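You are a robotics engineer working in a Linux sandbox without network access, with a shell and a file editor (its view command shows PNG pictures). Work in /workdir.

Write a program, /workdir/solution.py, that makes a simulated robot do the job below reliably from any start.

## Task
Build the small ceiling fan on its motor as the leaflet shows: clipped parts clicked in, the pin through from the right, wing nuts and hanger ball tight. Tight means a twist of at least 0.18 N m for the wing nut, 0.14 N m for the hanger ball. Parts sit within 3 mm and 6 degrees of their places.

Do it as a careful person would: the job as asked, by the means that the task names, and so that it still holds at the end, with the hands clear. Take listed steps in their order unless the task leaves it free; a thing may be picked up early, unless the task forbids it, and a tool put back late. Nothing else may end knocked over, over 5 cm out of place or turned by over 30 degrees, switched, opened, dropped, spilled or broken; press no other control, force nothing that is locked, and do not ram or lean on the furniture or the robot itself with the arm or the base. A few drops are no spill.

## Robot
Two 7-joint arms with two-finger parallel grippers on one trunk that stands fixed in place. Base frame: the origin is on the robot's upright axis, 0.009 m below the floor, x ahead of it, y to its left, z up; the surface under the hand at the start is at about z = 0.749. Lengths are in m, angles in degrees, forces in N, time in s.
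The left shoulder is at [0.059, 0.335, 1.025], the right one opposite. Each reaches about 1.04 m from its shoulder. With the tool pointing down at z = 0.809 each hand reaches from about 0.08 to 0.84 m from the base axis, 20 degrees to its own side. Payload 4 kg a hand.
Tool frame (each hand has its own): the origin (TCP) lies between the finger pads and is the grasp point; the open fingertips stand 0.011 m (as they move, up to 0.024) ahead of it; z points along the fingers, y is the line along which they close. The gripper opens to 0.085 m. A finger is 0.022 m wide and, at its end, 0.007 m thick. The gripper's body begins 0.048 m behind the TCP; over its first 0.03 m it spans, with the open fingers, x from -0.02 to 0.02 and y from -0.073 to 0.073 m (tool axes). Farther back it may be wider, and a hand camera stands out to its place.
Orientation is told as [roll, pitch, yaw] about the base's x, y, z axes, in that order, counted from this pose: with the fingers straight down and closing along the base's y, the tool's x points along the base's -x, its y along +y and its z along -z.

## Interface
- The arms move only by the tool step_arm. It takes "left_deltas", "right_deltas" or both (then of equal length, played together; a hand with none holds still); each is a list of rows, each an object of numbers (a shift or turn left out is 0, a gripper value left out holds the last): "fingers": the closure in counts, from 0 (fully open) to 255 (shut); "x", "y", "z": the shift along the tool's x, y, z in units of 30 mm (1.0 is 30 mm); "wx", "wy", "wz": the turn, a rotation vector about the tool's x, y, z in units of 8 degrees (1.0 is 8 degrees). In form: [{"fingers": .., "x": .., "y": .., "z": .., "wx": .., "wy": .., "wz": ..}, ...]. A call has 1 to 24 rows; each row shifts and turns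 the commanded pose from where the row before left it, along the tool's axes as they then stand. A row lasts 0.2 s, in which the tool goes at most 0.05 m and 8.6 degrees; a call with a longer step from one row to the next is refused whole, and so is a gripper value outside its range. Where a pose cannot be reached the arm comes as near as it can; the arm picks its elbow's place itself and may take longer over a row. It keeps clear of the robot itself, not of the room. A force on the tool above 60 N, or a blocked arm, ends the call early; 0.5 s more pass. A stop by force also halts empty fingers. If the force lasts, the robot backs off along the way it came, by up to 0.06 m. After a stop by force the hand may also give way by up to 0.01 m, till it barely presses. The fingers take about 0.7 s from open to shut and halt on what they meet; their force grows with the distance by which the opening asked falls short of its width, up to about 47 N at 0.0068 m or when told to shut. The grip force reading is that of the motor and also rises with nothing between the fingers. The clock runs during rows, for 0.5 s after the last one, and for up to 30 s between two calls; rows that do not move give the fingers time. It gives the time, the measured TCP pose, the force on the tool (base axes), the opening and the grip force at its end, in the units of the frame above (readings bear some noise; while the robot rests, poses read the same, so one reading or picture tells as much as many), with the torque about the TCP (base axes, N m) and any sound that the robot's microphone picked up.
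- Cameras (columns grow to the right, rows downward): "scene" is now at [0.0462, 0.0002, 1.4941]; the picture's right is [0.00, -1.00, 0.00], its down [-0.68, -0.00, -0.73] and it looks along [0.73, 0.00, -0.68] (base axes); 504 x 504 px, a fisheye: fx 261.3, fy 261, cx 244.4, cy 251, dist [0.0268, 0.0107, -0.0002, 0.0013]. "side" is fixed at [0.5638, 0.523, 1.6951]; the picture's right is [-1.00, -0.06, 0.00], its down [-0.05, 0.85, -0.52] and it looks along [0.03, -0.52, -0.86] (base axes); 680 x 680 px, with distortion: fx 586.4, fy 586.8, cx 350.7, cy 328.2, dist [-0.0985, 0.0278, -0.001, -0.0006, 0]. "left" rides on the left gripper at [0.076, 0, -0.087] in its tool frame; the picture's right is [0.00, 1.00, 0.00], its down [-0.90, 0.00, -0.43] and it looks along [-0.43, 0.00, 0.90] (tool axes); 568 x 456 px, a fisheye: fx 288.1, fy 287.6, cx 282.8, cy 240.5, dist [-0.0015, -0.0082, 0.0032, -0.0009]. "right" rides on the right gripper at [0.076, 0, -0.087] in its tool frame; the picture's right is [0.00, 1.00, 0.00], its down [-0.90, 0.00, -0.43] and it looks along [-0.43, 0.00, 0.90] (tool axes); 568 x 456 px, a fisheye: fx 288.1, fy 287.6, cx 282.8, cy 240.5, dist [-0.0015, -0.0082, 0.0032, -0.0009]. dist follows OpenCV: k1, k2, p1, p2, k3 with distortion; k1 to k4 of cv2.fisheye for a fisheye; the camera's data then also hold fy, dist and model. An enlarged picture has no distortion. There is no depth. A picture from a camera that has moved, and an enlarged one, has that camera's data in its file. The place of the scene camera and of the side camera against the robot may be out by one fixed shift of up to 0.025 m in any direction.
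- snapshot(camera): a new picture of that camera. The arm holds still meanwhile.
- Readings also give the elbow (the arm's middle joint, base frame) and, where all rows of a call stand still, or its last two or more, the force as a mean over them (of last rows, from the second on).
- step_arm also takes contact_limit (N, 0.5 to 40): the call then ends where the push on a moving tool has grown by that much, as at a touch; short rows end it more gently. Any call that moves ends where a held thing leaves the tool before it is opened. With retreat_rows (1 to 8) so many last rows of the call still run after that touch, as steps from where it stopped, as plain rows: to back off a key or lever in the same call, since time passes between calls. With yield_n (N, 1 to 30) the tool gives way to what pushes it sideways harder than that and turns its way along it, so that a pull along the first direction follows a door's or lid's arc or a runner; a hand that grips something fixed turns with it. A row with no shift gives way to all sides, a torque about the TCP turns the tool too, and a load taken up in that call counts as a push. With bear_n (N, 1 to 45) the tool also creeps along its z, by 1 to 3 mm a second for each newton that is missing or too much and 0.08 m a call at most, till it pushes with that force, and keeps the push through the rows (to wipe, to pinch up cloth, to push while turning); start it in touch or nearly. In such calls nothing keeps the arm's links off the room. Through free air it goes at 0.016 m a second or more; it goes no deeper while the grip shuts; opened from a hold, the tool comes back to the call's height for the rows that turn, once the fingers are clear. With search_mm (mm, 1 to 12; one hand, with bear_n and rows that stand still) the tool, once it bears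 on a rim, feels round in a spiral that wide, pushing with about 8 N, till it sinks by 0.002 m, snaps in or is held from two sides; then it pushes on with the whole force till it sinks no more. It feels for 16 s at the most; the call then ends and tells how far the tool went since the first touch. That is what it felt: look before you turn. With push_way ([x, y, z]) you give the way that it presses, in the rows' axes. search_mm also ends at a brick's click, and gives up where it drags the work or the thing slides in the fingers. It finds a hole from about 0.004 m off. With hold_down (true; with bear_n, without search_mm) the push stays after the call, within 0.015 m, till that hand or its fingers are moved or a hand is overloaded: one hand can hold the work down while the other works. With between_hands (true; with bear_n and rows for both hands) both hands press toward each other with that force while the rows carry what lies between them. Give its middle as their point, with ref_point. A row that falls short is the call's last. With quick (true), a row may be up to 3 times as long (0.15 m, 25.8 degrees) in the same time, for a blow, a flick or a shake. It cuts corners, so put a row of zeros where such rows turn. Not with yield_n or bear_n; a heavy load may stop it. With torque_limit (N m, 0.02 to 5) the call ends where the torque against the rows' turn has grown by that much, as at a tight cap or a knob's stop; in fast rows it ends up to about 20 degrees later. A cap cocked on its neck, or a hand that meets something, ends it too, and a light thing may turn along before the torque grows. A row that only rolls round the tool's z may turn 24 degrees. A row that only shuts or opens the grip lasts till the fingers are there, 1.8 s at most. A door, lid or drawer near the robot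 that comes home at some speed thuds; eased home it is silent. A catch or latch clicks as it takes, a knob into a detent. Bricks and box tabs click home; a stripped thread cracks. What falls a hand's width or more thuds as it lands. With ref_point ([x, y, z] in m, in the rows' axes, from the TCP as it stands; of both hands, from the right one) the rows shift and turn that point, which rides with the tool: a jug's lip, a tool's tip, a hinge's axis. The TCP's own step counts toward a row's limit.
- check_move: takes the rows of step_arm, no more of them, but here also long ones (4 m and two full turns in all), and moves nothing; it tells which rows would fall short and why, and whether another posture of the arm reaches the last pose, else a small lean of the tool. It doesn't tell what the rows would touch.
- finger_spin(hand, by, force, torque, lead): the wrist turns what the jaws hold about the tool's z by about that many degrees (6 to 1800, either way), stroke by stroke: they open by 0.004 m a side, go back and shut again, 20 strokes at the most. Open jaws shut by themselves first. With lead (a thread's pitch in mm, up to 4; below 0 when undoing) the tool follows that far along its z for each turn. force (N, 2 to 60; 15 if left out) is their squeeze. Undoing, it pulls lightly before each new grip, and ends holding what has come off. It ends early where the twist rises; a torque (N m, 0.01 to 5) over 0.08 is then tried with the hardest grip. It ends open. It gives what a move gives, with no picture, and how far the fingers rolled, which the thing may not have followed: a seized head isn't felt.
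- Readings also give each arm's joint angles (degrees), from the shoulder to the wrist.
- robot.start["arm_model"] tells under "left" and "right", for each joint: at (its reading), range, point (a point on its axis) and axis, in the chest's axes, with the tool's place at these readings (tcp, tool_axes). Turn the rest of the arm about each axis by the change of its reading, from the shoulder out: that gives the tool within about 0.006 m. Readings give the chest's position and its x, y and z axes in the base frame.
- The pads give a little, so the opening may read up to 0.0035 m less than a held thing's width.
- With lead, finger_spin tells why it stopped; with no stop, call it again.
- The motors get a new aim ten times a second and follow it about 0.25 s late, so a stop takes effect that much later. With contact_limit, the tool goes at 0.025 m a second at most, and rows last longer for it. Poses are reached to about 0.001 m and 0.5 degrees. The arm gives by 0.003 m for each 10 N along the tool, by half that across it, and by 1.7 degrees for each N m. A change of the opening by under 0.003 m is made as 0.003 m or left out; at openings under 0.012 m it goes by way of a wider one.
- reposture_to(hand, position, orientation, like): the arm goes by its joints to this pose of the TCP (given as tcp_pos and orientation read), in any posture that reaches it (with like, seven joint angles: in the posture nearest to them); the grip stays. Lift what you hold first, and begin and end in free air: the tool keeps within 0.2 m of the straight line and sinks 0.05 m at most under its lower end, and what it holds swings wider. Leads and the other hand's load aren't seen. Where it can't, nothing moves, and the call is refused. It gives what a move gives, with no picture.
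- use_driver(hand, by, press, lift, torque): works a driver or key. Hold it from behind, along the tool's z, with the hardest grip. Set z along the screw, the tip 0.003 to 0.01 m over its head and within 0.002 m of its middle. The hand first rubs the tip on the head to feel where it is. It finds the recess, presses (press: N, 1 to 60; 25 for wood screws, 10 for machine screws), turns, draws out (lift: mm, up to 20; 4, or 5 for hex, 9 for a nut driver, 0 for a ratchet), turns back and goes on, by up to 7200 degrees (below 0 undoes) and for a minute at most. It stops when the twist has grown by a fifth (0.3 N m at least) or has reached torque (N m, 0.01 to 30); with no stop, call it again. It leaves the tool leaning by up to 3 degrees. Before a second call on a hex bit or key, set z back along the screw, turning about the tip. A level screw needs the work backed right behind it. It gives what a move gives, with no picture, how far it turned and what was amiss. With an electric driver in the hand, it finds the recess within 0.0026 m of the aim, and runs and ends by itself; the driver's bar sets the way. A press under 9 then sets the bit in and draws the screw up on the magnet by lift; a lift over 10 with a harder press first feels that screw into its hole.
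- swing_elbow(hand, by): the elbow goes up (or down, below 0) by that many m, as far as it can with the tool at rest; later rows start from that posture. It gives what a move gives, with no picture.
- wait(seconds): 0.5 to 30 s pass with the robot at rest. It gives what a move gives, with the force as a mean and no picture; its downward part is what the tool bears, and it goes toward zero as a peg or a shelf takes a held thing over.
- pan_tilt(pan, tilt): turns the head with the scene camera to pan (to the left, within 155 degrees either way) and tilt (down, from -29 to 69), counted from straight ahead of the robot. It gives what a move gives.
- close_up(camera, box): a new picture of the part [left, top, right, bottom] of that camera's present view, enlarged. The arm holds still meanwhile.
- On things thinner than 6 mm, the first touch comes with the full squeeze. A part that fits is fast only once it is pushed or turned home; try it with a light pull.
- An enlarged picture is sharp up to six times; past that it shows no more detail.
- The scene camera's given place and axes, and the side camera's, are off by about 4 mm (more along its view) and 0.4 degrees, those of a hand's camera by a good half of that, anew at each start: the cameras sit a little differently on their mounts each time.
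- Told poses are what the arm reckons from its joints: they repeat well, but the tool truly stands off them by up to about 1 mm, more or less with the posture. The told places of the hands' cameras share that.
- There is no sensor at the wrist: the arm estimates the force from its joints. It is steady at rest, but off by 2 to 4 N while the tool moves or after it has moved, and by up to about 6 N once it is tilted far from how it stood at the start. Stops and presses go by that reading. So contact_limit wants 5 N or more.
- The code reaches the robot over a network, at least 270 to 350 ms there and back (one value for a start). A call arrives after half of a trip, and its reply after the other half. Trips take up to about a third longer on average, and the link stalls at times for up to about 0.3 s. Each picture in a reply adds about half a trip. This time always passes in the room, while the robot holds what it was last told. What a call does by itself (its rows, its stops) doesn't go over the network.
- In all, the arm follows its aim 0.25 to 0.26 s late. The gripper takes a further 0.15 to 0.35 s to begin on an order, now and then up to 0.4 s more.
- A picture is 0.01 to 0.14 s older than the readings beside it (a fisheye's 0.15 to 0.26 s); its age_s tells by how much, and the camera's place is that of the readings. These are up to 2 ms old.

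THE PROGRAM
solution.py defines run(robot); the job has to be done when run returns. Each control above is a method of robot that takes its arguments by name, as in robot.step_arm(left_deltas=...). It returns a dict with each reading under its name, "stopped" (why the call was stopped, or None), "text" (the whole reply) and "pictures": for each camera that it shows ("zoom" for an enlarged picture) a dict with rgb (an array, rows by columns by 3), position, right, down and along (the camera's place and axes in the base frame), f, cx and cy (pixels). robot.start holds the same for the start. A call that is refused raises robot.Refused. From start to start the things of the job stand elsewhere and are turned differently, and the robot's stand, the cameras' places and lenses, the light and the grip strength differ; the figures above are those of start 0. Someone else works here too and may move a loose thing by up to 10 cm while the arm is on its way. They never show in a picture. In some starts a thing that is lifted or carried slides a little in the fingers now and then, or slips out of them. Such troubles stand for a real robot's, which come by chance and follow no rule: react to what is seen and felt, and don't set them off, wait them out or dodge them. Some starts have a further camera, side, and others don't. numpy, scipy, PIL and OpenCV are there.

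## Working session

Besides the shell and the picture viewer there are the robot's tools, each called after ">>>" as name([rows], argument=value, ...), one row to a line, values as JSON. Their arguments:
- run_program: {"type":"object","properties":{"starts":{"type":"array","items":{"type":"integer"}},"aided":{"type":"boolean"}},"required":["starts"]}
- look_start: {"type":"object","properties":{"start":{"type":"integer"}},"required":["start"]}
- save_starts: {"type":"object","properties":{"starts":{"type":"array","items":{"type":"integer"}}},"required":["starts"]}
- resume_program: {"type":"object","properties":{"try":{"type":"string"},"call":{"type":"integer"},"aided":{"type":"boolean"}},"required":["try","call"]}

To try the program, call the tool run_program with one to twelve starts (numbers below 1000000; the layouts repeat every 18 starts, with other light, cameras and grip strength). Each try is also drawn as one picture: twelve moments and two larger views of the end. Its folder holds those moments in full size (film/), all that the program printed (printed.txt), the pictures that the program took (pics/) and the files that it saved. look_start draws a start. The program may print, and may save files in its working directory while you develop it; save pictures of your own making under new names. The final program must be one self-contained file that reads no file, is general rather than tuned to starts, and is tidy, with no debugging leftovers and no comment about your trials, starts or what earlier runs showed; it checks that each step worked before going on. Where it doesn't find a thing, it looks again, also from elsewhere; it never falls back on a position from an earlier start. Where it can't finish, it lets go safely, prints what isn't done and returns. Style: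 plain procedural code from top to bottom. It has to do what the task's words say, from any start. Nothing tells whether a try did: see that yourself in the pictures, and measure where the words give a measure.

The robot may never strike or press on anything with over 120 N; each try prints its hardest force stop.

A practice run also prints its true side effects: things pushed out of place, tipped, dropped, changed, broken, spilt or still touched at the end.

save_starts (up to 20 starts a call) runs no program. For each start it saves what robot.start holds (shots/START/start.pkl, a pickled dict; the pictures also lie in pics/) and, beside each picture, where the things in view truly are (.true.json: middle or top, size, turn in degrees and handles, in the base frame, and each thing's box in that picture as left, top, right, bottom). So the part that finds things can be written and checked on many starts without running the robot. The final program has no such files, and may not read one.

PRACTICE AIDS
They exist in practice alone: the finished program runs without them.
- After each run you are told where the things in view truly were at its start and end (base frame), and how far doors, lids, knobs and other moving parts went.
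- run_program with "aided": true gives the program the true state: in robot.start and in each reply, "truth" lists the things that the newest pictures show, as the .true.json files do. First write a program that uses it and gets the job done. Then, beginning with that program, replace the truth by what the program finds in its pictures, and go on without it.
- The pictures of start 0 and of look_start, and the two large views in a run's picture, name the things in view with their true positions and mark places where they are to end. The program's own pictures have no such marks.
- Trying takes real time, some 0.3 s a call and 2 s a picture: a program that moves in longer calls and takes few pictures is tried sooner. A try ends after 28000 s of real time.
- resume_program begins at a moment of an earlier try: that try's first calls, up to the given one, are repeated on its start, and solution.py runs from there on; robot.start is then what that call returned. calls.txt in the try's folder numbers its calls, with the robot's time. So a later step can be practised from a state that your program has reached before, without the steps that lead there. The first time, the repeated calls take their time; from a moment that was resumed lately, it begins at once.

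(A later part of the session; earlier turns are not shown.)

```bash
cd /workdir; sed -n 521,1000p solution.py
```

```text
# ---------------------------------------------------------------- fitting models to pictures

def view_of(picture, correction=np.eye(4)):
    told = shift(*1000 * picture["position"])
    told[:3, :3] = Rotation.from_matrix(np.c_[picture["right"], picture["down"], picture["along"]]).as_matrix()
    return {"told": told, "pose": told @ correction, "f": picture["f"], "gripper": [],
            "centre": np.array([picture["cx"], picture["cy"]]) - 0.5,
            "rgb": cv2.GaussianBlur(picture["rgb"].astype(np.float32), (0, 0), 0.8)}


def project(view, points):
    local = moved(inverse(view["pose"]), points)
    return view["centre"] + view["f"] * local[..., :2] / np.maximum(local[..., 2:], 1.0)


def in_picture(view, pixels, border=4):
    return np.all((pixels > border) & (pixels < np.array(view["rgb"].shape[1::-1]) - 1 - border), -1)


def sample(image, pixels):
    pixels = pixels.astype(np.float32)
    return cv2.remap(image, pixels[..., 0], pixels[..., 1], cv2.INTER_LINEAR, borderMode=cv2.BORDER_REPLICATE)


def hidden(eye, points, faces):
    """Which points have one of the triangles between them and the eye."""
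    rays, faces = points - eye, faces - eye
    axis = unit(rays.sum(0))
    across = np.array([np.cross(axis, X + Y), np.cross(axis, X - Y)]).T
    seen, spots = (v @ across / np.maximum(v @ axis, 1)[..., None] for v in (rays, faces))
    faces = faces[np.all((spots.min(1) < seen.max(0, initial=-9)) & (spots.max(1) > seen.min(0, initial=9)), 1)]
    sides = np.cross(faces, np.roll(faces, -1, 1))
    depth = np.sum(sides[:, 0] * faces[:, 2], 1)
    sides, depth = sides[depth < -1e-6], depth[depth < -1e-6]
    a, b, c = (rays @ sides[:, i].T for i in range(3))
    return np.any((a <= 0) & (b <= 0) & (c <= 0) & (a + b + c < 1.0002 * depth), 1)


def seen_edges(model, pose, view, blockers=(), most=700):
    """The numbers of the model's edge points that show in the view, and which of them are outline."""
    back = inverse(pose)
    eye = moved(back, view["pose"][:3, 3])
    left, right = (np.sum(model[side] * (eye - model["points"]), 1) > 0 for side in ("left", "right"))
    shown = np.flatnonzero((left != right) | (model["crease"] & left))
    shown = shown[in_picture(view, project(view, moved(pose, model["points"][shown])))]
    shown = shown[::len(shown) // (2 * most) + 1]
    for faces in [model["faces"], *(moved(back, blocker) for blocker in (*view["gripper"], *blockers))]:
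        shown = shown[~hidden(eye, model["points"][shown], faces)]
    return shown, (left != right)[shown]


def find_edges(model, pose, view, scope, blockers):
    """Searches the picture across each seen edge point for steps in colour."""
    shown, outline = seen_edges(model, pose, view, blockers)
    if len(shown) < 8:
        return None
    points = moved(pose, model["points"][shown])
    scale = view["f"] / np.median(moved(inverse(view["pose"]), points)[:, 2])
    pixels = project(view, points)
    along = unit(project(view, points + 0.1 * model["ways"][shown] @ pose[:3, :3].T) - pixels)
    across = along[:, ::-1] * [1, -1]
    half = int(scope * scale) + 3
    lines = pixels[:, None] + across[:, None] * np.arange(-half - 2, half + 3)[:, None]
    colours = sum(sample(view["rgb"], lines + along[:, None] * side) for side in (-2, 0, 2)) / 3
    rise = colours[:, 2:] - colours[:, :-2]
    rise = np.linalg.norm(rise - 0.55 * rise.mean(2, keepdims=True), axis=2)
    before, peak, after = rise[:, :-2], rise[:, 1:-1], rise[:, 2:]
    places = np.arange(-half, half + 1) + 0.5 * (after - before) / np.maximum(2 * peak - before - after, 1e-3)
    strength = (peak >= before) * (peak > after) * peak ** 2 / (peak ** 2 + 60) * (peak / (peak + 15)) ** 0.5
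    return {"view": view, "points": model["points"][shown], "pixels": pixels, "across": across, "scale": scale,
            "places": places, "strength": strength, "outline": outline}


def edge_errors(edges, pose, spread):
    """For each edge point: the way (mm) to its likeliest step, its weight, and how a shift would move it."""
    view, points = edges["view"], moved(pose, edges["points"])
    offsets = np.sum((project(view, points) - edges["pixels"]) * edges["across"], 1)
    errors = (edges["places"] - offsets[:, None]) / edges["scale"]
    weights = edges["strength"] * np.exp(-0.5 * np.minimum((errors / max(spread, 1.2 / edges["scale"])) ** 2, 60))
    best = np.arange(len(points)), weights.argmax(1)
    local = moved(inverse(view["pose"]), points)
    slopes = np.c_[edges["across"], -np.sum(edges["across"] * local[:, :2], 1) / local[:, 2]]
    slopes = slopes * view["f"] / local[:, 2:] / edges["scale"] @ view["pose"][:3, :3].T
    return errors[best], weights[best], slopes, points


def fit(model, guess, views, slack, scope=3.0, axes=np.eye(4), blockers=()):
    """The pose near the guess at which the model's edges meet the pictures', and their support (0 to 1).

    Slack tells how far the guess may be off: three shifts and three turns along the given axes.
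    Scope tells how far to either side of each edge the search begins.
    """
    axes = axes[:3, :3]
    stiffness = np.diag(1 / np.r_[slack[:3], np.radians(slack[3:])] ** 2)
    pose, change = guess.copy(), np.zeros(6)
    for spread in np.geomspace(scope / 1.5, 0.2, 4):
        found = [edges for view in views if (edges := find_edges(model, pose, view, 2.2 * spread, blockers))]
        if not found:
            return guess, 0.0
        for narrowing in (1, 1, 1, 0.8, 0.8, 0.65):
            errors, weights, slopes, points = map(np.concatenate, zip(*(
                edge_errors(edges, pose, spread * narrowing) for edges in found)))
            rates = np.c_[slopes @ axes, np.cross(points - pose[:3, 3], slopes) @ axes]
            weighted = rates.T * weights / (0.6 + 2 * spread) ** 2
            delta = np.linalg.solve(weighted @ rates + stiffness, weighted @ errors - stiffness @ change)
            change += delta
            pose[:3, :3] = turn(np.degrees(axes @ delta[3:]))[:3, :3] @ pose[:3, :3]
            pose[:3, 3] += axes @ delta[:3]
    outline = np.concatenate([edges["outline"] for edges in found])
    return pose, np.average(weights, weights=0.3 + outline)


def edge_grain(view, faintest):
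    """How the edges run at each pixel, as complex numbers of twice their angle and of size 1 at most.

    Edges count in full once they are well above so many times the picture's noise.
    """
    slopes = cv2.Sobel(view["rgb"], -1, 1, 0, ksize=5) + 1j * cv2.Sobel(view["rgb"], -1, 0, 1, ksize=5)
    grain, power = (ndimage.gaussian_filter(layer.sum(2), 1.2) for layer in (-slopes ** 2, abs(slopes) ** 2))
    return grain / (ndimage.maximum_filter(power, 5) + faintest ** 2 * np.median(power) + 1)


def edge_marks(model, pose, view, blockers, most):
    """The pixels of the model's edge points that show, and the factors that make a matching grain real."""
    shown, _ = seen_edges(model, pose, view, blockers, most)
    points = model["points"][shown]
    pixels, ahead = project(view, moved(pose, np.array([points, points + 0.1 * model["ways"][shown]])))
    return pixels, np.exp(-2j * np.angle((ahead - pixels) @ [1, 1j]))


def alignment(model, pose, view, grain, blockers):
    """How well the picture's edges run along the model's (0 to 1); the more is hidden, the less it can be."""
    (pixels, factors), (unblocked, _) = (edge_marks(model, pose, view, solids, 300) for solids in (blockers, ()))
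    matches = grain[tuple(np.round(pixels).astype(int).T[::-1])] * factors
    total = np.sum(matches.real + abs(matches) * np.cos(2 * np.angle(matches)))
    return max(total, 0) / (len(pixels) + len(unblocked) + 1)


def calibrate(views, motor):
    """The motor's pose and the camera's offset from its told place that suit all the views best."""
    correction, motor = np.eye(4), motor.copy()
    slack = np.r_[3, 3, 5, np.radians([0.4] * 3), 50, 50, 50, np.radians([0.15, 0.15, 10]), [0.35] * 3 * len(views)]
    change = np.zeros(len(slack))
    for spread in np.geomspace(5, 0.22, 28):
        normal, pull, support = np.diag(slack ** -2), -change * slack ** -2, []
        for number, view in enumerate(views):
            own = slice(12 + 3 * number, 15 + 3 * number)
            view["pose"], pose = view["told"] @ correction, shift(*change[own]) @ motor
            edges = find_edges(MOTOR, pose, view, 2.2 * spread, ())
            if edges is None:
                return motor, correction, 0.0
            errors, weights, slopes, points = edge_errors(edges, pose, spread)
            axes, rates = view["pose"][:3, :3], np.zeros((len(errors), len(slack)))
            rates[:, :6] = -np.c_[slopes @ axes, np.cross(points - view["pose"][:3, 3], slopes) @ axes]
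            rates[:, 6:12] = np.c_[slopes, np.cross(points - pose[:3, 3], slopes)]
            rates[:, own] = slopes
            weighted = rates.T * weights / (0.6 + 2 * spread) ** 2
            normal, pull = normal + weighted @ rates, pull + weighted @ errors
            support.append(weights.mean())
        delta = np.linalg.solve(normal, pull)
        change += delta
        correction = correction @ shift(*delta[:3]) @ turn(np.degrees(delta[3:6]))
        motor[:3, :3] = turn(np.degrees(delta[9:12]))[:3, :3] @ motor[:3, :3]
        motor[:3, 3] += delta[6:9]
    return motor, correction, min(support)


# ---------------------------------------------------------------- finding things in pictures

LOOKS_LIKE = {"wood": [], "blue": [], "orange": ["blue", "wood"], "brass": ["wood", "orange"],
              "black": ["blue", "steel"], "steel": ["blue", "black", "wood", "orange", "brass"]}


def colour_masks(view):
    """Masks of the parts' colours, judged against the bench's green as this camera first saw it."""
    tones = np.log(view["rgb"] + 8)
    if view["camera"] not in STATE["greens"]:
        greens = tones[(tones[..., 1] - tones[..., 0] > 0.02) & (tones[..., 1] - tones[..., 2] > -0.12)]
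        STATE["greens"][view["camera"]] = np.median(greens[greens[:, 1] >= np.median(greens[:, 1])], 0)
    red, light, blue = np.moveaxis(tones - STATE["greens"][view["camera"]], -1, 0)
    red, blue = red - light, blue - light
    masks = {"blue": blue > 0.2 + 0.2 * red, "orange": (red > 0.62) & (red - 0.5 * blue + 0.4 * light > 0.85),
             "brass": (blue < -0.25) & (red < 0.15 - 0.7 * blue) & (red < 0.66)}
    masks["wood"] = (red - blue > 0.33) & ~masks["orange"] & ~masks["brass"]
    plain = ~np.any(list(masks.values()), 0)
    masks["black"] = plain & (light < np.minimum(-1.2 + 4 * red, -0.4))
    masks["steel"] = plain & ((red + blue > 0.2) | (light > 0.4) | (light < -1.0))
    masks["white"] = (red > 0.12) & (light > -0.1)
    return masks


def paint(corners, size):
    """A mask of the triangles, whose corners are given in pixels."""
    mask = np.zeros(size, np.uint8)
    for face in np.round(np.clip(corners, -2000, 2000) * 16).astype(np.int32):
        cv2.fillConvexPoly(mask, face, 1, shift=4)
    return mask


def silhouette(view, solids, margin=0):
    faces = np.concatenate([np.zeros((0, 3, 3)), *solids])
    faces = faces[moved(inverse(view["pose"]), faces)[..., 2].min(1) > 10]
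    mask = paint(project(view, faces), view["rgb"].shape[:2])
    return cv2.dilate(mask, np.ones((2 * margin + 1,) * 2, np.uint8)) > 0


def cast(view, points, height):
    """Where the rays from the camera through the points meet the level plane at this height."""
    eye = view["pose"][:3, 3]
    return eye + (points - eye) * (height - eye[2]) / np.minimum(points[..., 2:] - eye[2], -1e-6)


def seen_at(view, pixels, height):
    rays = (np.asarray(pixels, float) - view["centre"]) / view["f"]
    return cast(view, moved(view["pose"], np.concatenate([rays, np.ones_like(rays[..., :1])], -1)), height)


def match(view, evidence, model, poses, middle, radius, cell):
    """Slides the model's silhouette, in each pose, over the evidence (1 for the thing, -1 against, 0 unknown).

    The poses stand at the middle; this gives each one's best place within the radius and its score (up to 1).
    """
    shadows = [(cast(view, moved(pose, model["faces"]), middle[2]) - middle)[..., 1::-1] / cell for pose in poses]
    size, slide = min(int(np.abs(shadows).max()) + 5, 150), int(radius / cell) + 1
    ticks = np.arange(-size - slide, size + slide + 1) * cell
    pixels = project(view, middle + np.stack([*np.meshgrid(ticks, ticks, indexing="ij"), 0 * np.diag(ticks)], -1))
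    flat = sample(evidence.astype(np.float32), pixels) * in_picture(view, pixels, 0)
    found = []
    for pose, shadow in zip(poses, shadows):
        inside = paint(shadow + size, (2 * size + 1,) * 2).astype(np.float32)
        around = cv2.dilate(inside, np.ones((7, 7), np.uint8)) - inside
        scores = cv2.matchTemplate(flat, 0.65 * inside / inside.sum() - 0.35 * around / around.sum(), cv2.TM_CCORR)
        _, score, _, (column, row) = cv2.minMaxLoc(scores)
        found.append((shift((row - slide) * cell, (column - slide) * cell) @ pose, score))
    return found


def match_motor(view, height):
    """The likeliest pose of the motor with its top at this height, and its score."""
    masks = colour_masks(view)
    middle = seen_at(view, np.array(view["rgb"].shape[1::-1]) / 2, height)
    poses = [shift(*middle) @ turn(Z * yaw) for yaw in range(0, 90, 3)]
    pose, score = max(match(view, 2.0 * masks["blue"] - 1, MOTOR, poses, middle, 320, 2), key=second)
    warmth, clip = view["rgb"][..., 0] - view["rgb"][..., 2], level(oblong(15, 29, 6, 6) - [26, 0], 4)
    poses = [pose @ turn(Z * 90 * quarter) for quarter in range(4)]
    return max(poses, key=lambda pose: sample(warmth, project(view, moved(pose, clip))[None]).mean()), score


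def middle_of(name, pose):
    return moved(pose, PARTS[name]["middle"])


def cloud_of(name, pose):
    return moved(pose, PARTS[name]["model"]["cloud"])


def solid_of(thing):
    return moved(thing["pose"], PARTS[thing["name"]]["model"]["faces"])


def fixed_solids():
    return [moved(STATE["motor"], MOTOR["faces"]), moved(STATE["bench"], JIG["faces"])]


def out_of_bounds(view):
    """Where the view shows the gripper, the leaflet or what is before the bench's edge."""
    return silhouette(view, [*view["gripper"], moved(STATE["leaflet"] @ shift(-6), LEAFLET["faces"] * 1.03),
                             *(moved(STATE["bench"], box(-400, -236, y, y + 100, -1, 0)) for y in span(800, 100))], 4)


def evidence_for(name, view, others, keen=False):
    """1 where the view has the part's colour, -1 where not, 0 where a known thing accounts for what shows.

    Shade and glare can give paint and wood that colour; a keen search counts it in front of them all the same.
    """
    colour, (motor, jig) = PARTS[name]["colour"], fixed_solids()
    alike = {colour, *LOOKS_LIKE[colour]} - ({"blue", "wood"} - {colour} if keen else set())
    layers = [(jig, "steel"), (motor, "blue")]
    for thing in sorted(others, key=lambda thing: thing["pose"][2, 3]):
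        layers.append((solid_of(thing), PARTS[thing["name"]]["colour"]))
        if thing["name"] == "yoke cover" and "black" in alike:
            layers.append((moved(thing["pose"], lathe([(12, 40), (12, 55)])), "black"))
        if thing["name"] == "downrod" and colour == "steel":
            layers.append((solid_of(thing), "steel"))
    layers.append((motor[MOTOR["faces"][..., 2].max(1) > 1], colour))
    accounted, screened = np.zeros((2, *view["rgb"].shape[:2]))
    for solid, hue in layers:
        patch = silhouette(view, [solid], 3 * (hue in alike))
        accounted[patch], screened[patch] = hue in alike, 0.5
    return np.where(colour_masks(view)[colour], 1 - accounted, screened - 1) * ~out_of_bounds(view)


def agreement(name, pose, view, evidence):
    inside = silhouette(view, [moved(pose, PARTS[name]["model"]["faces"])])
    shown = in_picture(view, project(view, moved(pose, PARTS[name]["model"]["points"]))).mean()
    return evidence[inside].mean() * shown if inside.any() else 0.0


def recognise(name, views, evidence, pixel, radius, floor, hunches=()):
    """The part's likeliest pose near the pixel of the first view, resting at about this height, and its merit."""
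    kind, view, guesses = PARTS[name], views[0], []
    for rest in kind["rests"]:
        middle = seen_at(view, pixel, floor + middle_of(name, rest)[2])
        poses = [shift(*middle[:2], floor) @ turn(Z * yaw) @ rest for yaw in range(0, 360, 10)]
        found = match(view, evidence, kind["model"], poses, middle, radius, kind["radius"] / 36)
        scores = np.array([score for _, score in found])
        peaks = np.flatnonzero((scores == ndimage.maximum_filter(scores, 7, mode="wrap")) & (scores > 0.15))
        guesses += [found[i][0] for i in peaks[np.argsort(-scores[peaks])[:3]]]
    best = (None, -1.0)
    for guess in [*hunches, *guesses]:
        pose, support = fit(kind["model"], guess, views, [4, 4, 3, 4, 4, 8], len(views) + 0.5 + kind["radius"] / 25,
                            blockers=fixed_solids() if hunches else ())
        best = max(best, (pose, support + 0.5 * agreement(name, pose, view, evidence)), key=second)
    return best


def blob_poses(name, views, evidences, middle, count=150):
    """Poses near the middle, turned any way, whose silhouettes best cover the evidence in all the views."""
    kind, random = PARTS[name], STATE["random"]
    points, cells = random.choice(kind["model"]["cloud"], 500) - kind["middle"], int(16 + 320 / kind["radius"])
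    maps = [cv2.resize(evidence, (cells, cells), interpolation=cv2.INTER_AREA) for evidence in evidences]
    turns, places = Rotation.from_quat(random.normal(size=(count, 4))).as_matrix(), np.tile(middle, (count, 1))
    best = np.full(count, -np.inf)
    for stride in np.geomspace(8, 0.5, 120):
        new_turns = Rotation.from_rotvec(random.normal(0, stride / 12, (count, 3))).as_matrix() @ turns
        new_places, scores = places + random.normal(0, stride, (count, 3)), 0
        clouds = points @ new_turns.swapaxes(1, 2) + new_places[:, None]
        for view, evidence in zip(views, maps):
            columns, rows = (project(view, clouds) * cells / len(view["rgb"])).astype(int).clip(0, cells - 1).T
            covers = np.zeros((count, cells, cells))
            covers[np.arange(count), rows, columns] = 1
            scores += np.sum(covers * evidence, (1, 2))
        gain = scores > best
        turns[gain], places[gain], best[gain] = new_turns[gain], new_places[gain], scores[gain]
    poses = np.tile(np.eye(4), (count, 1, 1))
    poses[:, :3, :3], poses[:, :3, 3] = turns, places
    return poses[np.argsort(-best)[:40]] @ shift(*-kind["middle"])


def edge_poses(name, views, grains, middle, count=2500):
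    """Poses near the middle, turned any way, whose edges best follow the grain in all the views."""
    kind, cell, slide, found = PARTS[name], 7, 20, []
    offsets = np.stack(np.meshgrid(*[np.arange(-15, 16, 1.25)] * 3), -1).reshape(-1, 3)
    slides = np.array([project(view, middle + offsets) - project(view, middle) for view in views])
    slides = np.round(slides / cell).astype(int).clip(-slide, slide) + slide
    maps = [np.pad(ndimage.gaussian_filter(grain, 6)[::cell, ::cell], slide + 1) for grain in grains]
    windows = np.lib.stride_tricks.sliding_window_view(np.complex64(maps), (2 * slide + 1,) * 2, (1, 2))
    for spin in Rotation.from_quat(STATE["random"].normal(size=(count, 4))).as_rotvec(degrees=True):
        pose, scores = shift(*middle) @ turn(spin) @ shift(*-kind["middle"]), np.zeros(len(offsets))
        for view, window, cells in zip(views, windows, slides):
            pixels, factors = edge_marks(kind["model"], pose, view, (), 60)
            columns, rows = np.round(pixels / cell).astype(int).T + 1
            scores += np.tensordot(factors, window[rows, columns], 1).real[tuple(cells.T[::-1])] / (len(rows) + 1)
        found.append((shift(*offsets[scores.argmax()]) @ pose, scores.max()))
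    return [pose for pose, _ in sorted(found, key=second)[-40:]]


def recognise_tumbled(name, views, others, middle):
    """The likeliest pose of a part that may lie any way near the middle, and its support.

    A wing nut mirrors the colours round it, so it is told by its edges alone; it must not lie buried in other things.
    """
    model, mirrors, random, found = PARTS[name]["model"], name == "wing nut", STATE["random"], []
    clues = [edge_grain(view, 2.5) if mirrors else evidence_for(name, view, others, True) for view in views]
    guesses, around = (edge_poses if mirrors else blob_poses)(name, views, clues, middle), KDTree(obstacles(others))
    blockers = fixed_solids() + [solid_of(thing) for thing in others if thing["fitted"] or mirrors]
    for _ in range(4):
        for guess in guesses:
            pose, support = fit(model, guess, views, [8, 8, 8, 20, 20, 20], 3 if mirrors else 4, blockers=blockers)
            if mirrors:
                share = np.mean([alignment(model, pose, *pair, blockers) for pair in zip(views, clues)])
                buried = np.mean(around.query(cloud_of(name, pose), distance_upper_bound=2)[0] < 2)
                support = min(np.sqrt(support * share), 1.2 * share) * min(1.25 - buried, 1)
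            else:
                support += min(np.mean([agreement(name, pose, *pair) for pair in zip(views, clues)]) - 0.15, 0)
            framed = all(in_picture(view, project(view, middle_of(name, pose))) for view in views)
            sunk = cloud_of(name, pose)[:, 2].min() < STATE["bench"][2, 3] - 3
            found.append((pose, support * (framed and not sunk)))
        guesses = [shift(*random.normal(0, 1.5, 3)) @ about(middle_of(name, pose), random.normal(0, 10, 3)) @ pose
                   for pose, _ in 2 * sorted(found, key=second)[-15:]]
    return max(found, key=second)


def spot_stood_rod(view, others):
    pose, support = fit(PARTS["downrod"]["model"], STATE["bench"] @ ROD_STAND, [view], [1, 1, 0.3, 1.5, 1.5, 0.1],
                        blockers=fixed_solids())
    share = agreement("downrod", pose, view, evidence_for("downrod", view, others))
    return [(pose, 2.0 + support)] if support > 0.3 and share > 0.15 else []


def spot(name, view, others, keen):
    """All that looks like this part in the view, on the bench or up on the fan, as poses with their merits."""
    kind, evidence, found = PARTS[name], evidence_for(name, view, others, keen), []
    fan = np.concatenate(fixed_solids()[:1] + [solid_of(thing) for thing in others if thing["fitted"]])
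    floors, eye = (STATE["bench"][2, 3] + kind["perch"], STATE["motor"][2, 3] + 3), view["pose"][:3, 3]
    scale = view["f"] / (eye[2] - floors[0])
    density = cv2.GaussianBlur((evidence > 0).astype(np.float32), (0, 0), kind["radius"] * scale / 5)
    for _ in range(8):
        _, peak, _, pixel = cv2.minMaxLoc(density)
        if peak < 0.2:
            break
        floor = floors[int(hidden(eye, seen_at(view, [pixel], floors[1] - 15), fan)[0])]
        pose, merit = recognise(name, [view], evidence, pixel, kind["radius"], floor)
        cv2.circle(density, pixel, int(0.6 * kind["radius"] * scale), 0, -1)
        if merit > (0.35 if keen else 0.5):
            found.append((pose, merit))
            solid = [moved(pose, kind["model"]["faces"])]
            density[silhouette(view, solid, int(kind["radius"] * scale / 5))] = 0
            evidence[silhouette(view, solid, 1)] = 0
    return found + (spot_stood_rod(view, others) if name == "downrod" else [])


def match_leaflet(view):
    """The pose of the leaflet's board, from the head's picture in which the motor was found."""
    motor, _ = match_motor(view, STATE["motor"][2, 3])
    view = view | {"pose": shift(*STATE["motor"][:3, 3] - motor[:3, 3]) @ view["pose"]}
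    evidence = 2.0 * ndimage.binary_fill_holes(colour_masks(view)["white"]) - 1
    poses = [STATE["bench"] @ shift(250) @ turn(Z * yaw) for yaw in range(-30, 31, 3)]
    pose, _ = max(match(view, evidence, LEAFLET, poses, poses[0][:3, 3], 300, 6), key=second)
    return fit(LEAFLET, pose, [view], [15, 15, 0.01, 0.01, 0.01, 4], 15)[0]


def overlap(a, b):
    """Whether two things are so near that they must be one and the same."""
    width = max(np.sort(np.ptp(PARTS[thing["name"]]["model"]["points"], axis=0))[1] for thing in (a, b))
    return np.linalg.norm(middle_of(a["name"], a["pose"])[:2] - middle_of(b["name"], b["pose"])[:2]) < 0.5 * width + 4


def new_thing(name, pose, merit):
    return {"name": name, "pose": pose, "merit": merit} | dict.fromkeys(("sure", "handled", "fast", "fitted"), False)


def take_stock(views, refuted, keen):
    """The things in the views that are neither known nor refuted. Look-alikes compete for each place."""
    things = list(STATE["things"])
    for names in (["blade"], ["yoke cover", "canopy"], ["clamp", "downrod"], ["hanger ball", "capacitor"],
                  ["terminal block"], ["pin"], ["wing nut"]):
        seen = [new_thing(name, pose, merit) for name in names if missing(name, things)
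                for view in views for pose, merit in spot(name, view, things, keen)]
        for thing in sorted(seen, key=lambda thing: -thing["merit"]):
            rivals = [rival for rival in things if rival["name"] in names]
            rivals += [rival for rival in refuted if rival["name"] == thing["name"]]
            if missing(thing["name"], things) and not any(overlap(thing, rival) for rival in rivals):
                things.append(thing)
    return things[len(STATE["things"]):]


def stray_edges(view):
    """How dense the edges are that no known thing accounts for; those that all run one way do not count."""
    points = [moved(STATE["motor"], MOTOR["points"]), moved(STATE["bench"], JIG["points"]),
              *(moved(thing["pose"], PARTS[thing["name"]]["model"]["points"]) for thing in STATE["things"])]
    pixels, known = project(view, np.concatenate(points)), out_of_bounds(view)
    known[tuple(np.round(pixels[in_picture(view, pixels)]).astype(int).T[::-1])] = True
    grain = edge_grain(view, 10) * (ndimage.distance_transform_edt(~known) > 4.5)
    return np.float32(ndimage.gaussian_filter(abs(grain), 8) - abs(ndimage.gaussian_filter(grain, 8)))


def suspects(views, refuted):
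    """A missing small part, if any, at the place on the bench or the fan where the views show most stray edges."""
    names = [name for name in SEATS if missing(name, STATE["things"]) and PARTS[name]["radius"] < 30]
    if not names:
        return []
    places = moved(STATE["bench"], np.stack(np.meshgrid(np.arange(-230, 400, 4), span(648, 4), [10, 66]), -1))
    places, density = places.reshape(len(places), -1, 3), 0
    for view in views:
        pixels = project(view, places)
        density += sample(stray_edges(view), pixels) * in_picture(view, pixels)
    for lead in refuted:
        density *= np.linalg.norm(places - middle_of(lead["name"], lead["pose"]), axis=2) > 22
    place = places.reshape(-1, 3)[density.argmax()]
    return [new_thing(names[0], shift(*place - PARTS[names[0]]["middle"]), 0.0)]


def missing(name, things):
    return PARTS[name]["count"] - sum(thing["name"] == name for thing in things)


# ---------------------------------------------------------------- moving clear of things
```

```bash
cd /workdir; sed -n 1001,1500p solution.py
```

```text
def all_but(thing):
    return [rival for rival in STATE["things"] if rival is not thing]


def obstacles(things):
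    models = {"motor": MOTOR, "bench": JIG, "leaflet": LEAFLET}
    fixed = [moved(STATE[key], model["cloud"]) for key, model in models.items()]
    return np.concatenate(fixed + [cloud_of(thing["name"], thing["pose"]) for thing in things])


def height_map(points, spread):
    """A function that tells how high the points rise within the spread of any places."""
    def cells(places):
        return tuple(np.moveaxis(np.clip(places[..., :2] / 5 + 300, 0, 599).astype(int), -1, 0))

    heights = np.full((600, 600), STATE["bench"][2, 3], np.float32)
    np.maximum.at(heights, cells(points), points[:, 2].astype(np.float32))
    heights = cv2.dilate(heights, cv2.getStructuringElement(cv2.MORPH_ELLIPSE, (2 * int(spread / 5) + 1,) * 2))
    return lambda places: heights[cells(places)]


def room(points, pose, width, most=10.0):
    """How near the gripper comes to any of the points, up to the given distance."""
    local, boxes = moved(inverse(pose), points), gripper_boxes(width)
    local[:, 1] = abs(local[:, 1])
    lows, highs = boxes[:, 0::2], boxes[:, 1::2]
    local = local[np.all((local > lows.min(0) - most) & (local < highs.max(0) + most), 1)][:, None]
    return np.sqrt(np.sum((local - np.clip(local, lows, highs)) ** 2, 2).min(initial=most ** 2))


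def swing_over(hand, goal, width):
    """Swings the arm round its shoulder, over all that stands in the way; gives the pose above the goal.

    A part is carried gently, and no higher than it has to go.
    """
    load, pace, slope = STATE["load"], 45, 0
    body = np.concatenate([gripper_points(opening(hand), 5), gripper_points(width, 5)])
    if load and load["hand"] == hand:
        held, pace, slope = cloud_of(load["thing"]["name"], inverse(load["pose"]))[::11], 28, 0.6
        body = np.concatenate([body, *(moved(turn(Y * droop), held) for droop in (-18, 0, 18))])
    twist = read(hand, "joint angles")[6] * (1 if hand == "right" else -1)
    start, end = to_polar(hand, tool(hand), twist), to_polar(hand, goal, posture(hand, goal)[3])
    course = np.linspace(start, end, 80)
    if "bench" in STATE:
        points = np.array([moved(from_polar(hand, values), body) for values in course])
        heights = height_map(obstacles(all_but(load and load["thing"])), 20)(points)
        lifts = (np.maximum(heights, STATE["bench"][2, 3] + 40) + 20 - points[..., 2]).max(1)
        dips = slope * np.linalg.norm(points[:, None, 0, :2] - points[:, 0, :2], axis=2)
        course[:, 2] = np.maximum(course[:, 2], ((course[:, 2] + lifts) * (lifts > 0) - dips).max(1))
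    poses = [from_polar(hand, values) for values in course]
    path = line(tool(hand), poses[0], pace)
    for pose, following in zip(poses, poses[1:]):
        if len(line(path[-1], following, pace)) > 1:
            path += line(path[-1], pose, pace)
    sweep(hand, path + poses[-1:])
    return poses[-1]


def travel(hand, goal, then=(), width=None):
    """Takes the hand to the goal and on along further poses; the fingers take their opening before it comes down.

    An arm that has twisted itself up on the way is first straightened out in free air.
    """
    width = opening(hand) if width is None else width
    above = swing_over(hand, goal, width)
    joints = read(hand, "joint angles")
    if joints[5] < 0 or abs(joints[2]) > 75 or gap(tool(hand), above)[1] > 5:
        free_air = standby(hand, 0)
        swing_over(hand, free_air, width)
        reposture(hand, free_air)
        above = swing_over(hand, goal, width)
    if gap(tool(hand), above)[0] > 30 or gap(tool(hand), above)[1] > 10:
        raise Failed("the arm fell short")
    if abs(width - opening(hand)) > 1.5 and not STATE["load"]:
        fingers(hand, width)
    sweep(hand, [within_reach(hand, pose) for pose in (above, goal, *then)])


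def standby(hand, aside):
    """A pose high above the bench, so many degrees out to the hand's own side."""
    facing = heading(STATE["bench"][:3, 0]) if "bench" in STATE else 0
    return from_polar(hand, [facing + (aside if hand == "left" else -aside), 440, 1040, 0, 0, 0])


def park(hand):
    if gap(tool(hand), standby(hand, 70))[0] > 70:
        travel(hand, standby(hand, 70))


# ---------------------------------------------------------------- looking

MOUNT = shift(76, 0, -87) @ turn(Y * -25.36) @ turn(Z * 90)


def zoom(hand, point, half):
    """An enlarged picture from the hand's camera that shows so many mm to either side of the point."""
    call("wait", seconds=0.5)
    lens = STATE["start"]["pictures"][hand]
    local = moved(inverse(tool(hand) @ MOUNT @ STATE["correction"][hand]), point)
    middle = [lens["cx"], lens["cy"]] + lens["f"] * np.radians(between(local, Z)) * unit(local[:2])
    radius = np.clip(lens["f"] * np.arctan(half / np.linalg.norm(local)), 44, 160)
    middle = np.clip(middle, radius, np.array(lens["rgb"].shape[1::-1]) - 1 - radius)
    reply = call("close_up", camera=hand, box=[int(v) for v in (*middle - radius, *middle + radius)])
    view = view_of(reply["pictures"]["zoom"], STATE["correction"][hand])
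    return view | {"camera": hand, "gripper": [moved(tool(hand), gripper_solid(opening(hand)))]}


ASPECTS = np.array([(slant, side, aside) for slant in span(55, 5) for side in span(120, 15) for aside in (0, 10, 20)])
STANCES = np.array([turn(Z * side) @ turn(Y * (slant + aside)) @ turn(Z * 90) @ DOWN for slant, side, aside in ASPECTS])
SIGHTLINES = np.array([(turn(Z * side) @ turn(Y * slant))[:3, 2] for slant, side, _ in ASPECTS])


def sightline(slant, bearing):
    """The direction from a thing to a camera, with the bearing counted in the bench's frame."""
    return (STATE["bench"] @ turn(Z * bearing) @ turn(Y * slant))[:3, 2]


def viewpoint(hand, point, distance, direction=Z):
    """An easy, safe pose from which the camera sees the point from about this direction, and its cost."""
    outward = turn(Z * heading(point - shoulder(hand)))
    poses = STANCES.copy()
    poses[:, :3, 3] = SIGHTLINES * distance
    poses = shift(*point) @ outward @ poses @ inverse(MOUNT)
    costs = (strain(hand, poses) + (between(moved(outward, SIGHTLINES), direction) / 15) ** 2
             + np.sum((ASPECTS[:, 1:] / [110, 30]) ** 2, 1))
    points = obstacles(STATE["things"])[::3]
    for index in np.argsort(costs)[:np.isfinite(costs).sum()]:
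        pose = poses[index]
        if moved(pose, gripper_points(85))[:, 2].min() > STATE["bench"][2, 3] + 40 and room(points, pose, 85, 26) > 25:
            return pose, costs[index]
    return None, np.inf


def look(hand, point, distance, half, direction=Z):
    pose, _ = viewpoint(hand, point, distance, direction)
    if pose is None:
        raise Failed("there is no place to look from")
    park(other(hand))
    travel(hand, pose, width=85)
    return zoom(hand, point, half)


def outlooks(thing, hand, points, middle, distance):
    """Ways to look at these points of the thing: the direction asked, its cost, the true one and the share hidden."""
    blockers, options = np.concatenate(fixed_solids() + [solid_of(rival) for rival in all_but(thing)]), []
    for way in [sightline(slant, bearing) for slant in (15, 30, 45) for bearing in range(0, 360, 45)]:
        pose, cost = viewpoint(hand, middle, distance, way)
        if cost < 50:
            eye = (pose @ MOUNT)[:3, 3]
            options.append((way, cost, unit(eye - middle), hidden(eye, points, blockers).mean()))
    if not options:
        raise Failed(f"the {thing['name']} cannot be looked at")
    return options


def look_twice(thing):
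    """Two close views of the thing, from directions well apart in which little hides it."""
    name, radius, middle = thing["name"], PARTS[thing["name"]]["radius"], middle_of(thing["name"], thing["pose"])
    hand, points = nearer_hand(middle), cloud_of(name, thing["pose"])[::20] + 2 * Z
    options = [(way, cost + between(way, Z) / 30 + 15 * unseen + STATE["random"].uniform(0, STATE["failures"]), sight)
               for way, cost, sight, unseen in outlooks(thing, hand, points, middle, 230 + radius)]
    first = min(options, key=second)
    last = min(options, key=lambda option: option[1] + (min(between(option[2], first[2]) - 40, 0) / 8) ** 2)
    return [look(hand, middle, 230 + radius, 20 + radius, option[0]) for option in (first, last)]


def nearer_hand(point):
    """The hand that looks at this point more easily, with a liking for the one that is already out."""
    return min(STATE["hands"], key=lambda hand: np.linalg.norm(point - shoulder(hand))
               + 0.4 * np.linalg.norm(point - tool(hand)[:3, 3]))


def set_motor(pose):
    STATE["motor"] = shift(*pose[:3, 3]) @ turn(Z * heading(pose[:3, 0]))
    STATE["bench"] = STATE["motor"] @ shift(0, 0, -MOTOR_HEIGHT)


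def find_motor():
    """Looks round with the head till it sees the motor."""
    for pan, tilt in ((0, 48), (-40, 48), (40, 48), (-20, 40), (20, 40), (-75, 48), (75, 48), (0, 56)):
        call("pan_tilt", pan=pan, tilt=tilt)
        picture = call("close_up", camera="scene", box=[134, 141, 354, 361])["pictures"]["zoom"]
        view = view_of(picture) | {"camera": ("scene", pan, tilt)}
        motor, score = match_motor(view, 795)
        if score > 0.45:
            set_motor(motor)
            STATE["leaflet"] = match_leaflet(view)
            return view
    raise Failed("the motor is nowhere in sight")


def measure_motor(hand):
    """Looks at the motor from four sides, which also tells how the hand's camera truly sits."""
    views = [look(hand, STATE["motor"][:3, 3], 290, 160)]
    heights = STATE["motor"][2, 3] + np.array(span(30))
    motor, _ = max((match_motor(views[0], height) for height in heights), key=second)
    motor, _ = fit(MOTOR, motor, views, [9, 9, 20, 0.3, 0.3, 5], 4)
    views += [look(hand, motor[:3, 3], 290, 115, sightline(*way)) for way in ((40, 95), (30, 180), (40, -95))]
    motor, correction, support = calibrate(views, motor)
    if support < 0.25:
        raise Failed("the motor could not be measured")
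    STATE["correction"][hand] = correction
    return motor


def refit(thing, views, slack=(4, 4, 6, 6, 6, 6), scope=4.0):
    """Fits the thing anew to those of the views that show it, and gives the support."""
    name, middle = thing["name"], middle_of(thing["name"], thing["pose"])
    views = sorted((view for view in views if in_picture(view, project(view, middle))),
                   key=lambda view: np.linalg.norm(view["pose"][:3, 3] - middle))[:4] or views[:1]
    blockers = fixed_solids() + [solid_of(rival) for rival in all_but(thing)]
    thing["pose"], support = fit(PARTS[name]["model"], thing["pose"], views, slack, scope, blockers=blockers)
    return support


def settled(name, pose):
    """The pose, laid exactly into the rest that it is close to.

    A lying nut is levelled at its lower wing. The downrod stands only in slots, which run along the bench's x.
    """
    kind, middle, floor, dip = PARTS[name], middle_of(name, pose), STATE["bench"][2, 3], 0
    if name == "pin":
        back = Z if abs(pose[2, 0]) < 0.9 else -STATE["bench"][:3, 0]
        pose = pose @ turn(X * -heading(back @ pose[:3, [2, 1]]))
    if name == "downrod" and pose[2, 2] > 0.97:
        pose = pose @ turn(Z * (heading(STATE["bench"][:3, 0]) - heading(pose[:3, 0])))
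    if name in ON_ROD and abs(pose[2, 2]) < 0.9:
        pose = pose @ turn(Z * heading(-pose[2]))
    if name == "wing nut" and abs(pose[2, 2]) < 0.7 and abs(pose[2, 1]) < 0.5:
        pose, dip = pose @ turn(Z * heading(-pose[2])), min(18 * abs(pose[2, 1]), 4.8)
    for rest in kind["rests"] if name not in ("blade", "downrod") else ():
        up = pose[:3, :3] @ rest[2, :3]
        for perch in (0, kind["perch"]):
            rise = floor + perch + middle_of(name, rest)[2] - middle[2]
            if between(up, Z) < {"pin": 3, "wing nut": 13}.get(name, 8) and -4 < -rise < 2:
                return shift(0, 0, rise - dip * (abs(rest[2, 2]) < 0.1)) @ about(middle, swing(up, Z)) @ pose
    return afloat(name, shift(0, 0, -dip) @ pose)


def afloat(name, pose):
    """The pose, raised where the part would reach into the bench."""
    return shift(0, 0, max(STATE["bench"][2, 3] - cloud_of(name, pose)[:, 2].min(), 0)) @ pose


def turned_over(thing):
    return thing["pose"] @ about(PARTS[thing["name"]]["middle"], X * 180)


def mix_ups(name, pose):
    """The pose and those that are easily taken for it."""
    if name == "wing nut" and pose[2, 2] > 0.9:
        return [pose @ spin for spin in ROUND[:12]]
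    if name == "downrod" and pose[2, 2] < 0.9:
        return [pose @ about(72 * Z, X * flip) @ shift(0, 0, slide) @ spin
                for flip in (0, 180) for slide in span(18, 6) for spin in ROUND[:12:2]]
    return [pose]


def inspect(thing):
    """Measures a thing from two sides; it is struck off where it is not there."""
    name = thing["name"]
    thing["pose"] = expected = afloat(name, thing["pose"])
    middle, views, on_seat = middle_of(name, expected), look_twice(thing), np.isfinite(nearest_seat(thing)[1])
    evidence = evidence_for(name, views[0], all_but(thing)) * (not on_seat)
    thing["pose"], merit = recognise(name, views, evidence, project(views[0], middle), 12,
                                     cloud_of(name, expected)[:, 2].min(), mix_ups(name, expected))
    support = refit(thing, views, scope=2)
    allowance = 0.06 * (name == "wing nut" and merit > 0.3)  # its faces mirror the bench, so its edges are faint
    if support + allowance < 0.36 and not thing["fast"]:
        pose, rival = recognise_tumbled(name, views, all_but(thing), middle)
        if rival > support + 0.05 - allowance / 2:
            thing["pose"], support, allowance = pose, rival, 0
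    if name in ("blade", "clamp") and thing["pose"][2, 2] < 0:
        thing["pose"] = turned_over(thing)
    if support + allowance < 0.25 and not thing["fast"]:
        STATE.update(things=all_but(thing), surveyed=False)
        raise Failed(f"the {name} is not where it was")
    thing["sure"] = np.linalg.norm(middle_of(name, thing["pose"]) - middle) < 15
    if thing["sure"] and name in ("capacitor", "terminal block") and not thing["fast"]:
        find_top(thing)


def find_top(thing):
    """Turns a block's pose so that its z points out of the face with the screws or the print."""
    strip = np.dstack([*np.meshgrid(np.linspace(-3.5, 3.5, 20), np.linspace(-11, 11, 60)), np.zeros((60, 20))])
    poses, votes = [thing["pose"], turned_over(thing)], [0.0, 0.0]
    for number, pose in enumerate(poses):
        top, normal, hand = pose @ shift(*2 * PARTS[thing["name"]]["middle"]), pose[:3, 2], nearer_hand(pose[:3, 3])
        if normal[2] < -0.5:
            continue
        options = outlooks(thing, hand, moved(top, strip.reshape(-1, 3)[::7] * [1.7, 1.5, 1]), top[:3, 3], 230)
        way, clarity = max(((way, normal @ sight - 2 * unseen - cost / 200) for way, cost, sight, unseen in options),
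                           key=second)
        view = look(hand, top[:3, 3], 230, 30, way)
        tones = np.log(sample(view["rgb"], project(view, moved(top, strip))) + 8)[..., 2]
        pattern = np.mean(np.std(tones - ndimage.gaussian_filter1d(tones, 8, axis=0), axis=0))
        votes[number] = np.log(pattern / 0.07 + 0.01) * np.clip(clarity - 0.1, 0, 0.4)
    thing["pose"] = poses[int(np.argmax(votes))]


def confirmed(thing, views):
    """Measures a thing that was spotted in the views. A doubtful one has to stand up to a close look."""
    refit(thing, views)
    try:
        if thing["merit"] < 0.82:
            inspect(thing)
    except Failed:
        STATE["things"] = all_but(thing)
        return False
    return True


def survey():
    """Finds all loose things anew, looking from other sides too and following weaker leads while any is missing."""
    bearing, refuted = STATE["random"].uniform(90, 270), []
    for number, slant in enumerate((25 * (STATE["failures"] > 3) * (STATE["failures"] % 2), 30, -30)):
        direction = sightline(slant, bearing)
        middle = STATE["bench"] @ shift(*STATE["random"].uniform([10, -30], [50, 30]))
        places = [moved(middle, [x * (-1) ** row, 400 - 225 * row, 0]) for row in range(5) for x in (-150, 0, 150)]
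        views = [look(nearer_hand(place), place, 420, 190, direction) for place in places]
        if not number:
            STATE["leaflet"], _ = fit(LEAFLET, STATE["leaflet"] @ shift(-5), views, [15, 15, 0.01, 0.01, 0.01, 3], 20)
            STATE["things"] = [thing for thing in STATE["things"] if thing["fitted"] or nearest_seat(thing)[1] < np.inf]
        for effort in range(6):
            found = take_stock(views, refuted, effort > 0) if effort < 4 else suspects(views, refuted)
            STATE["things"] += found
            refuted += [lead for lead, thing in zip(map(dict, found), found) if not confirmed(thing, views)]
        if not any(missing(name, STATE["things"]) for name in PARTS):
            break
    STATE["surveyed"] = True


# ---------------------------------------------------------------- the parts' seats

ROUND = [turn(Z * angle) for angle in range(0, 360, 15)]

# In the leaflet's order: the part's place (on the motor, or on each of its arms), the turns that make no
# difference, how far before that place the part begins to go on, and how far before it the hand lets go.
SEATS = {
    "terminal block": (shift(-26), ROUND[::12], 6, 2),
    "capacitor": (shift(26), ROUND[::12], 6, 2),
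    "blade": (shift(), ROUND[:1], 21, 0),
    "clamp": (shift(0, 0, 4.9), ROUND[::12], 16, 0),
    "wing nut": (shift(0, 0, 10.9), ROUND, 10, 5.2),
    "downrod": (shift(), ROUND[::12], 32, 0),
    "pin": (shift(0, -8.55, 18.8) @ turn(Z * 90), [turn(X * angle) for angle in span(30)], 30, 7),
    "yoke cover": (shift(), ROUND, 126, 0),
    "canopy": (shift(0, 0, 55.5), ROUND, 71, 0),
    "hanger ball": (shift(0, 0, 110.8), ROUND, 14.5, 5.5),
}
ON_ROD = ("yoke cover", "canopy", "hanger ball")


def fitted_things():
    return [thing for thing in STATE["things"] if thing["fitted"]]


def taken_seats(name):
    return [thing["pose"] for thing in fitted_things() if thing["name"] == name]


def free_seats(name):
    (seat, turns), taken = SEATS[name][:2], taken_seats(name)
    seats = [STATE["motor"] @ base @ seat for base in (ARMS if PARTS[name]["count"] == 4 else [np.eye(4)])]
    return [seat @ twist for seat in seats if all(gap(seat, pose)[0] > 30 for pose in taken) for twist in turns]


def way_out(name):
    """The direction from which the part comes to its seat."""
    return -STATE["motor"][:3, 1] if name == "pin" else Z


def nearest_seat(thing):
    """The seat, and how far the thing has yet to go in to it: infinitely far unless it is in line."""
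    pose, way = settled(thing["name"], thing["pose"]), way_out(thing["name"])
    seat = min(free_seats(thing["name"]), key=lambda seat: sum(gap(seat, pose)))
    offset = (pose - seat)[:3, 3]
    in_line = np.linalg.norm(np.cross(offset, way)) < 3 and offset @ way > -3 and gap(seat, pose)[1] < 12
    return seat, offset @ way if in_line else np.inf


def blade_points(seats):
    return np.concatenate([np.zeros((0, 3)), *(cloud_of("blade", seat) for seat in seats)])


def neighbours(thing):
    """The loose things that lie close by this one, the nearest first."""
    own = KDTree(cloud_of(thing["name"], thing["pose"]))
    gaps = [(rival, own.query(cloud_of(rival["name"], rival["pose"]))[0].min()) for rival in all_but(thing)]
    return [rival for rival, distance in sorted(gaps, key=second) if distance < 25 and not rival["fitted"]]


def covered(thing, seats, margin=20):
    """Whether blades on these seats would stand over the thing."""
    points = cloud_of(thing["name"], thing["pose"])
    return np.any(height_map(blade_points(seats), margin)(points) > points[:, 2] + 15)


# ---------------------------------------------------------------- choosing grips

def resting_places(thing, rests, count):
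    """Poses in which the thing could be put down on the open bench, clear of the fan's blades."""
    name, floor, random = thing["name"], STATE["bench"][2, 3], STATE["random"]
    points = obstacles(all_but(thing))
    fan = blade_points(STATE["motor"] @ ARMS)
    heights = height_map(points, 8) if name == "blade" else height_map(np.concatenate([points, fan]), 35)
    places, outline = [], PARTS[name]["model"]["cloud"][::9]
    for _ in range(30 * count):
        local = (shift(random.uniform(-180, 230), random.uniform(-520, 520)) @ turn(Z * random.uniform(0, 360))
                 @ rests[random.integers(len(rests))])
        on_bench = moved(local, outline)[:, 0].min() > -222
        if on_bench and heights(moved(STATE["bench"] @ local, outline)).max() < floor + 1:
            places.append(STATE["bench"] @ local)
            if len(places) == count:
                break
    return places


def makeshift_grips(name, pose):
    """Grips from all sides on a small part just as it lies, or on an end of it; the more askew, the dearer."""
    holds = []
    for spin in np.arange(0, 180, 15) + heading(pose[:3, np.abs(pose[2, :3]).argmin()]):
        frame = inverse(pose) @ shift(*middle_of(name, pose)) @ turn(Z * spin)
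        cloud = cloud_of(name, inverse(frame))
        for end, leans in ((0, span(65, 13)), (1, (39, 52, 65)), (-1, (-39, -52, -65))):
            utmost = np.max(end * cloud[:, 0])
            points = cloud[end * cloud[:, 0] > utmost - 8]
            patches = [points[side * points[:, 1] > (side * points[:, 1]).max() - 0.7] for side in (1, -1)]
            a, b = (np.r_[patch[:, :2].mean(0), np.percentile(patch[:, 2], 70)] for patch in patches)
            anchor, cost = frame @ shift(*(a + b)[:2] / 2, min(a[2], b[2])), 1 + np.hypot(*(a - b)[::2]) / 3
            if end * (a + b)[0] / 2 > utmost - 6:
                holds += grips(anchor, round(np.ptp(points[:, 1])), leans, (3.5,), (0,), cost + 4 * abs(end), False)
    return holds


def lift_off_bench(poses, width):
    """How much these tool poses must be raised for the gripper to clear the bench."""
    boxes, up = gripper_boxes(width), poses[..., 2, :3].copy()
    up[..., 1] = -abs(up[..., 1])
    lowest = (np.maximum(up, 0) @ boxes[:, 0::2].T + np.minimum(up, 0) @ boxes[:, 1::2].T).min(-1)
    return np.maximum(STATE["bench"][2, 3] - 0.3 - lowest - poses[..., 2, 3], 0)


def over_bench(pose, width):
    return shift(0, 0, lift_off_bench(pose, width)) @ pose


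def best_access(points, pose, width, ways):
    """The cost, the direction of approach and the opening with which the gripper best gets to the pose."""
    best, points = (np.inf, None, None), points[np.linalg.norm(points - moved(pose, -70 * Z), axis=1) < 190]
    for spare in (14, 7):
        jaw = min(width + spare, 85)
        for way in ways:
            free = spare / 2
            for back, up in ((0, 0), (10, 0), (25, 0), (45, 0), (70, 0), (55, 20), (55, 45)):
                free = room(points, shift(*way * back + Z * up) @ pose, jaw, free) if free > 0.3 else 0
            if free > 3:
                return 0, way, jaw
            if free > 0.3 and 3 / free - 1 < best[0]:
                best = (3 / free - 1, way, jaw)
    return best


def grip_costs(name, places, final, holds):
    """For each place (rows) and each hand and grip (columns): the costs of taking the part and of leaving it."""
    poses = places[:, None] @ holds["pose"]
    lifts, leans = np.zeros(poses.shape[:2]), between(poses[..., :3, 2], -Z)
    for width in np.unique(holds["width"]):
        lifts[:, holds["width"] == width] = lift_off_bench(poses[:, holds["width"] == width], width)
    possible = (leans < 68) & (lifts < 3)
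    slants = between((poses[final] @ MOUNT)[..., :3, 3] - places[final, None, :3, 3], way_out(name))
    take, put, doubts = [], [], np.zeros(lifts.shape)
    for grasp in STATE["tried"]:
        doubts[0] += 5 * (np.linalg.norm((poses[0] - grasp) / [0.4, 0.4, 0.4, 40], axis=(1, 2)) < 1)
    for hand in STATE["hands"]:
        costs = np.full(lifts.shape, np.inf)
        costs[possible] = strain(hand, poses[possible]) + (leans[possible] / 50) ** 2
        take.append(costs + holds["cost"] + doubts + np.where(lifts < 1.5, 2 * lifts, np.inf))
        costs += 0.4 * lifts + np.linalg.norm(places[:, None, :3, 3] - places[0, :3, 3], axis=2) / 600
        costs += (abs(between(places[:, :3, 2], Z) - 20) < 5)[:, None]
        costs[~holds["seats"] & (final[:, None] | (abs(poses[..., 2, 1]) > 0.15))] = np.inf
        costs[final] += (slants / 45) ** 2 + strain(hand, shift(*way_out(name) * SEATS[name][2]) @ poses[final])
        put.append(costs)
    return np.hstack(take), np.hstack(put)


def cheapest_route(take, put, final, direct):
    """The cost and the legs (from, column, to) of the cheapest way from place 0 to a final place."""
    onward = np.where(final, 0, np.inf)
    for _ in range(3):
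        onward = np.where(final, 0, (take + (put + onward[:, None]).min(0)).min(1) + 3)
        onward[0] = np.inf
    legs, costs, place = [], [], 0
    while not final[place]:
        totals = take[place] + put + np.where(final & (not direct and not legs), np.inf, onward)[:, None]
        target, column = np.unravel_index(totals.argmin(), totals.shape)
        if np.isinf(totals.min()):
            return np.inf, []
        legs.append((place, column, target))
```

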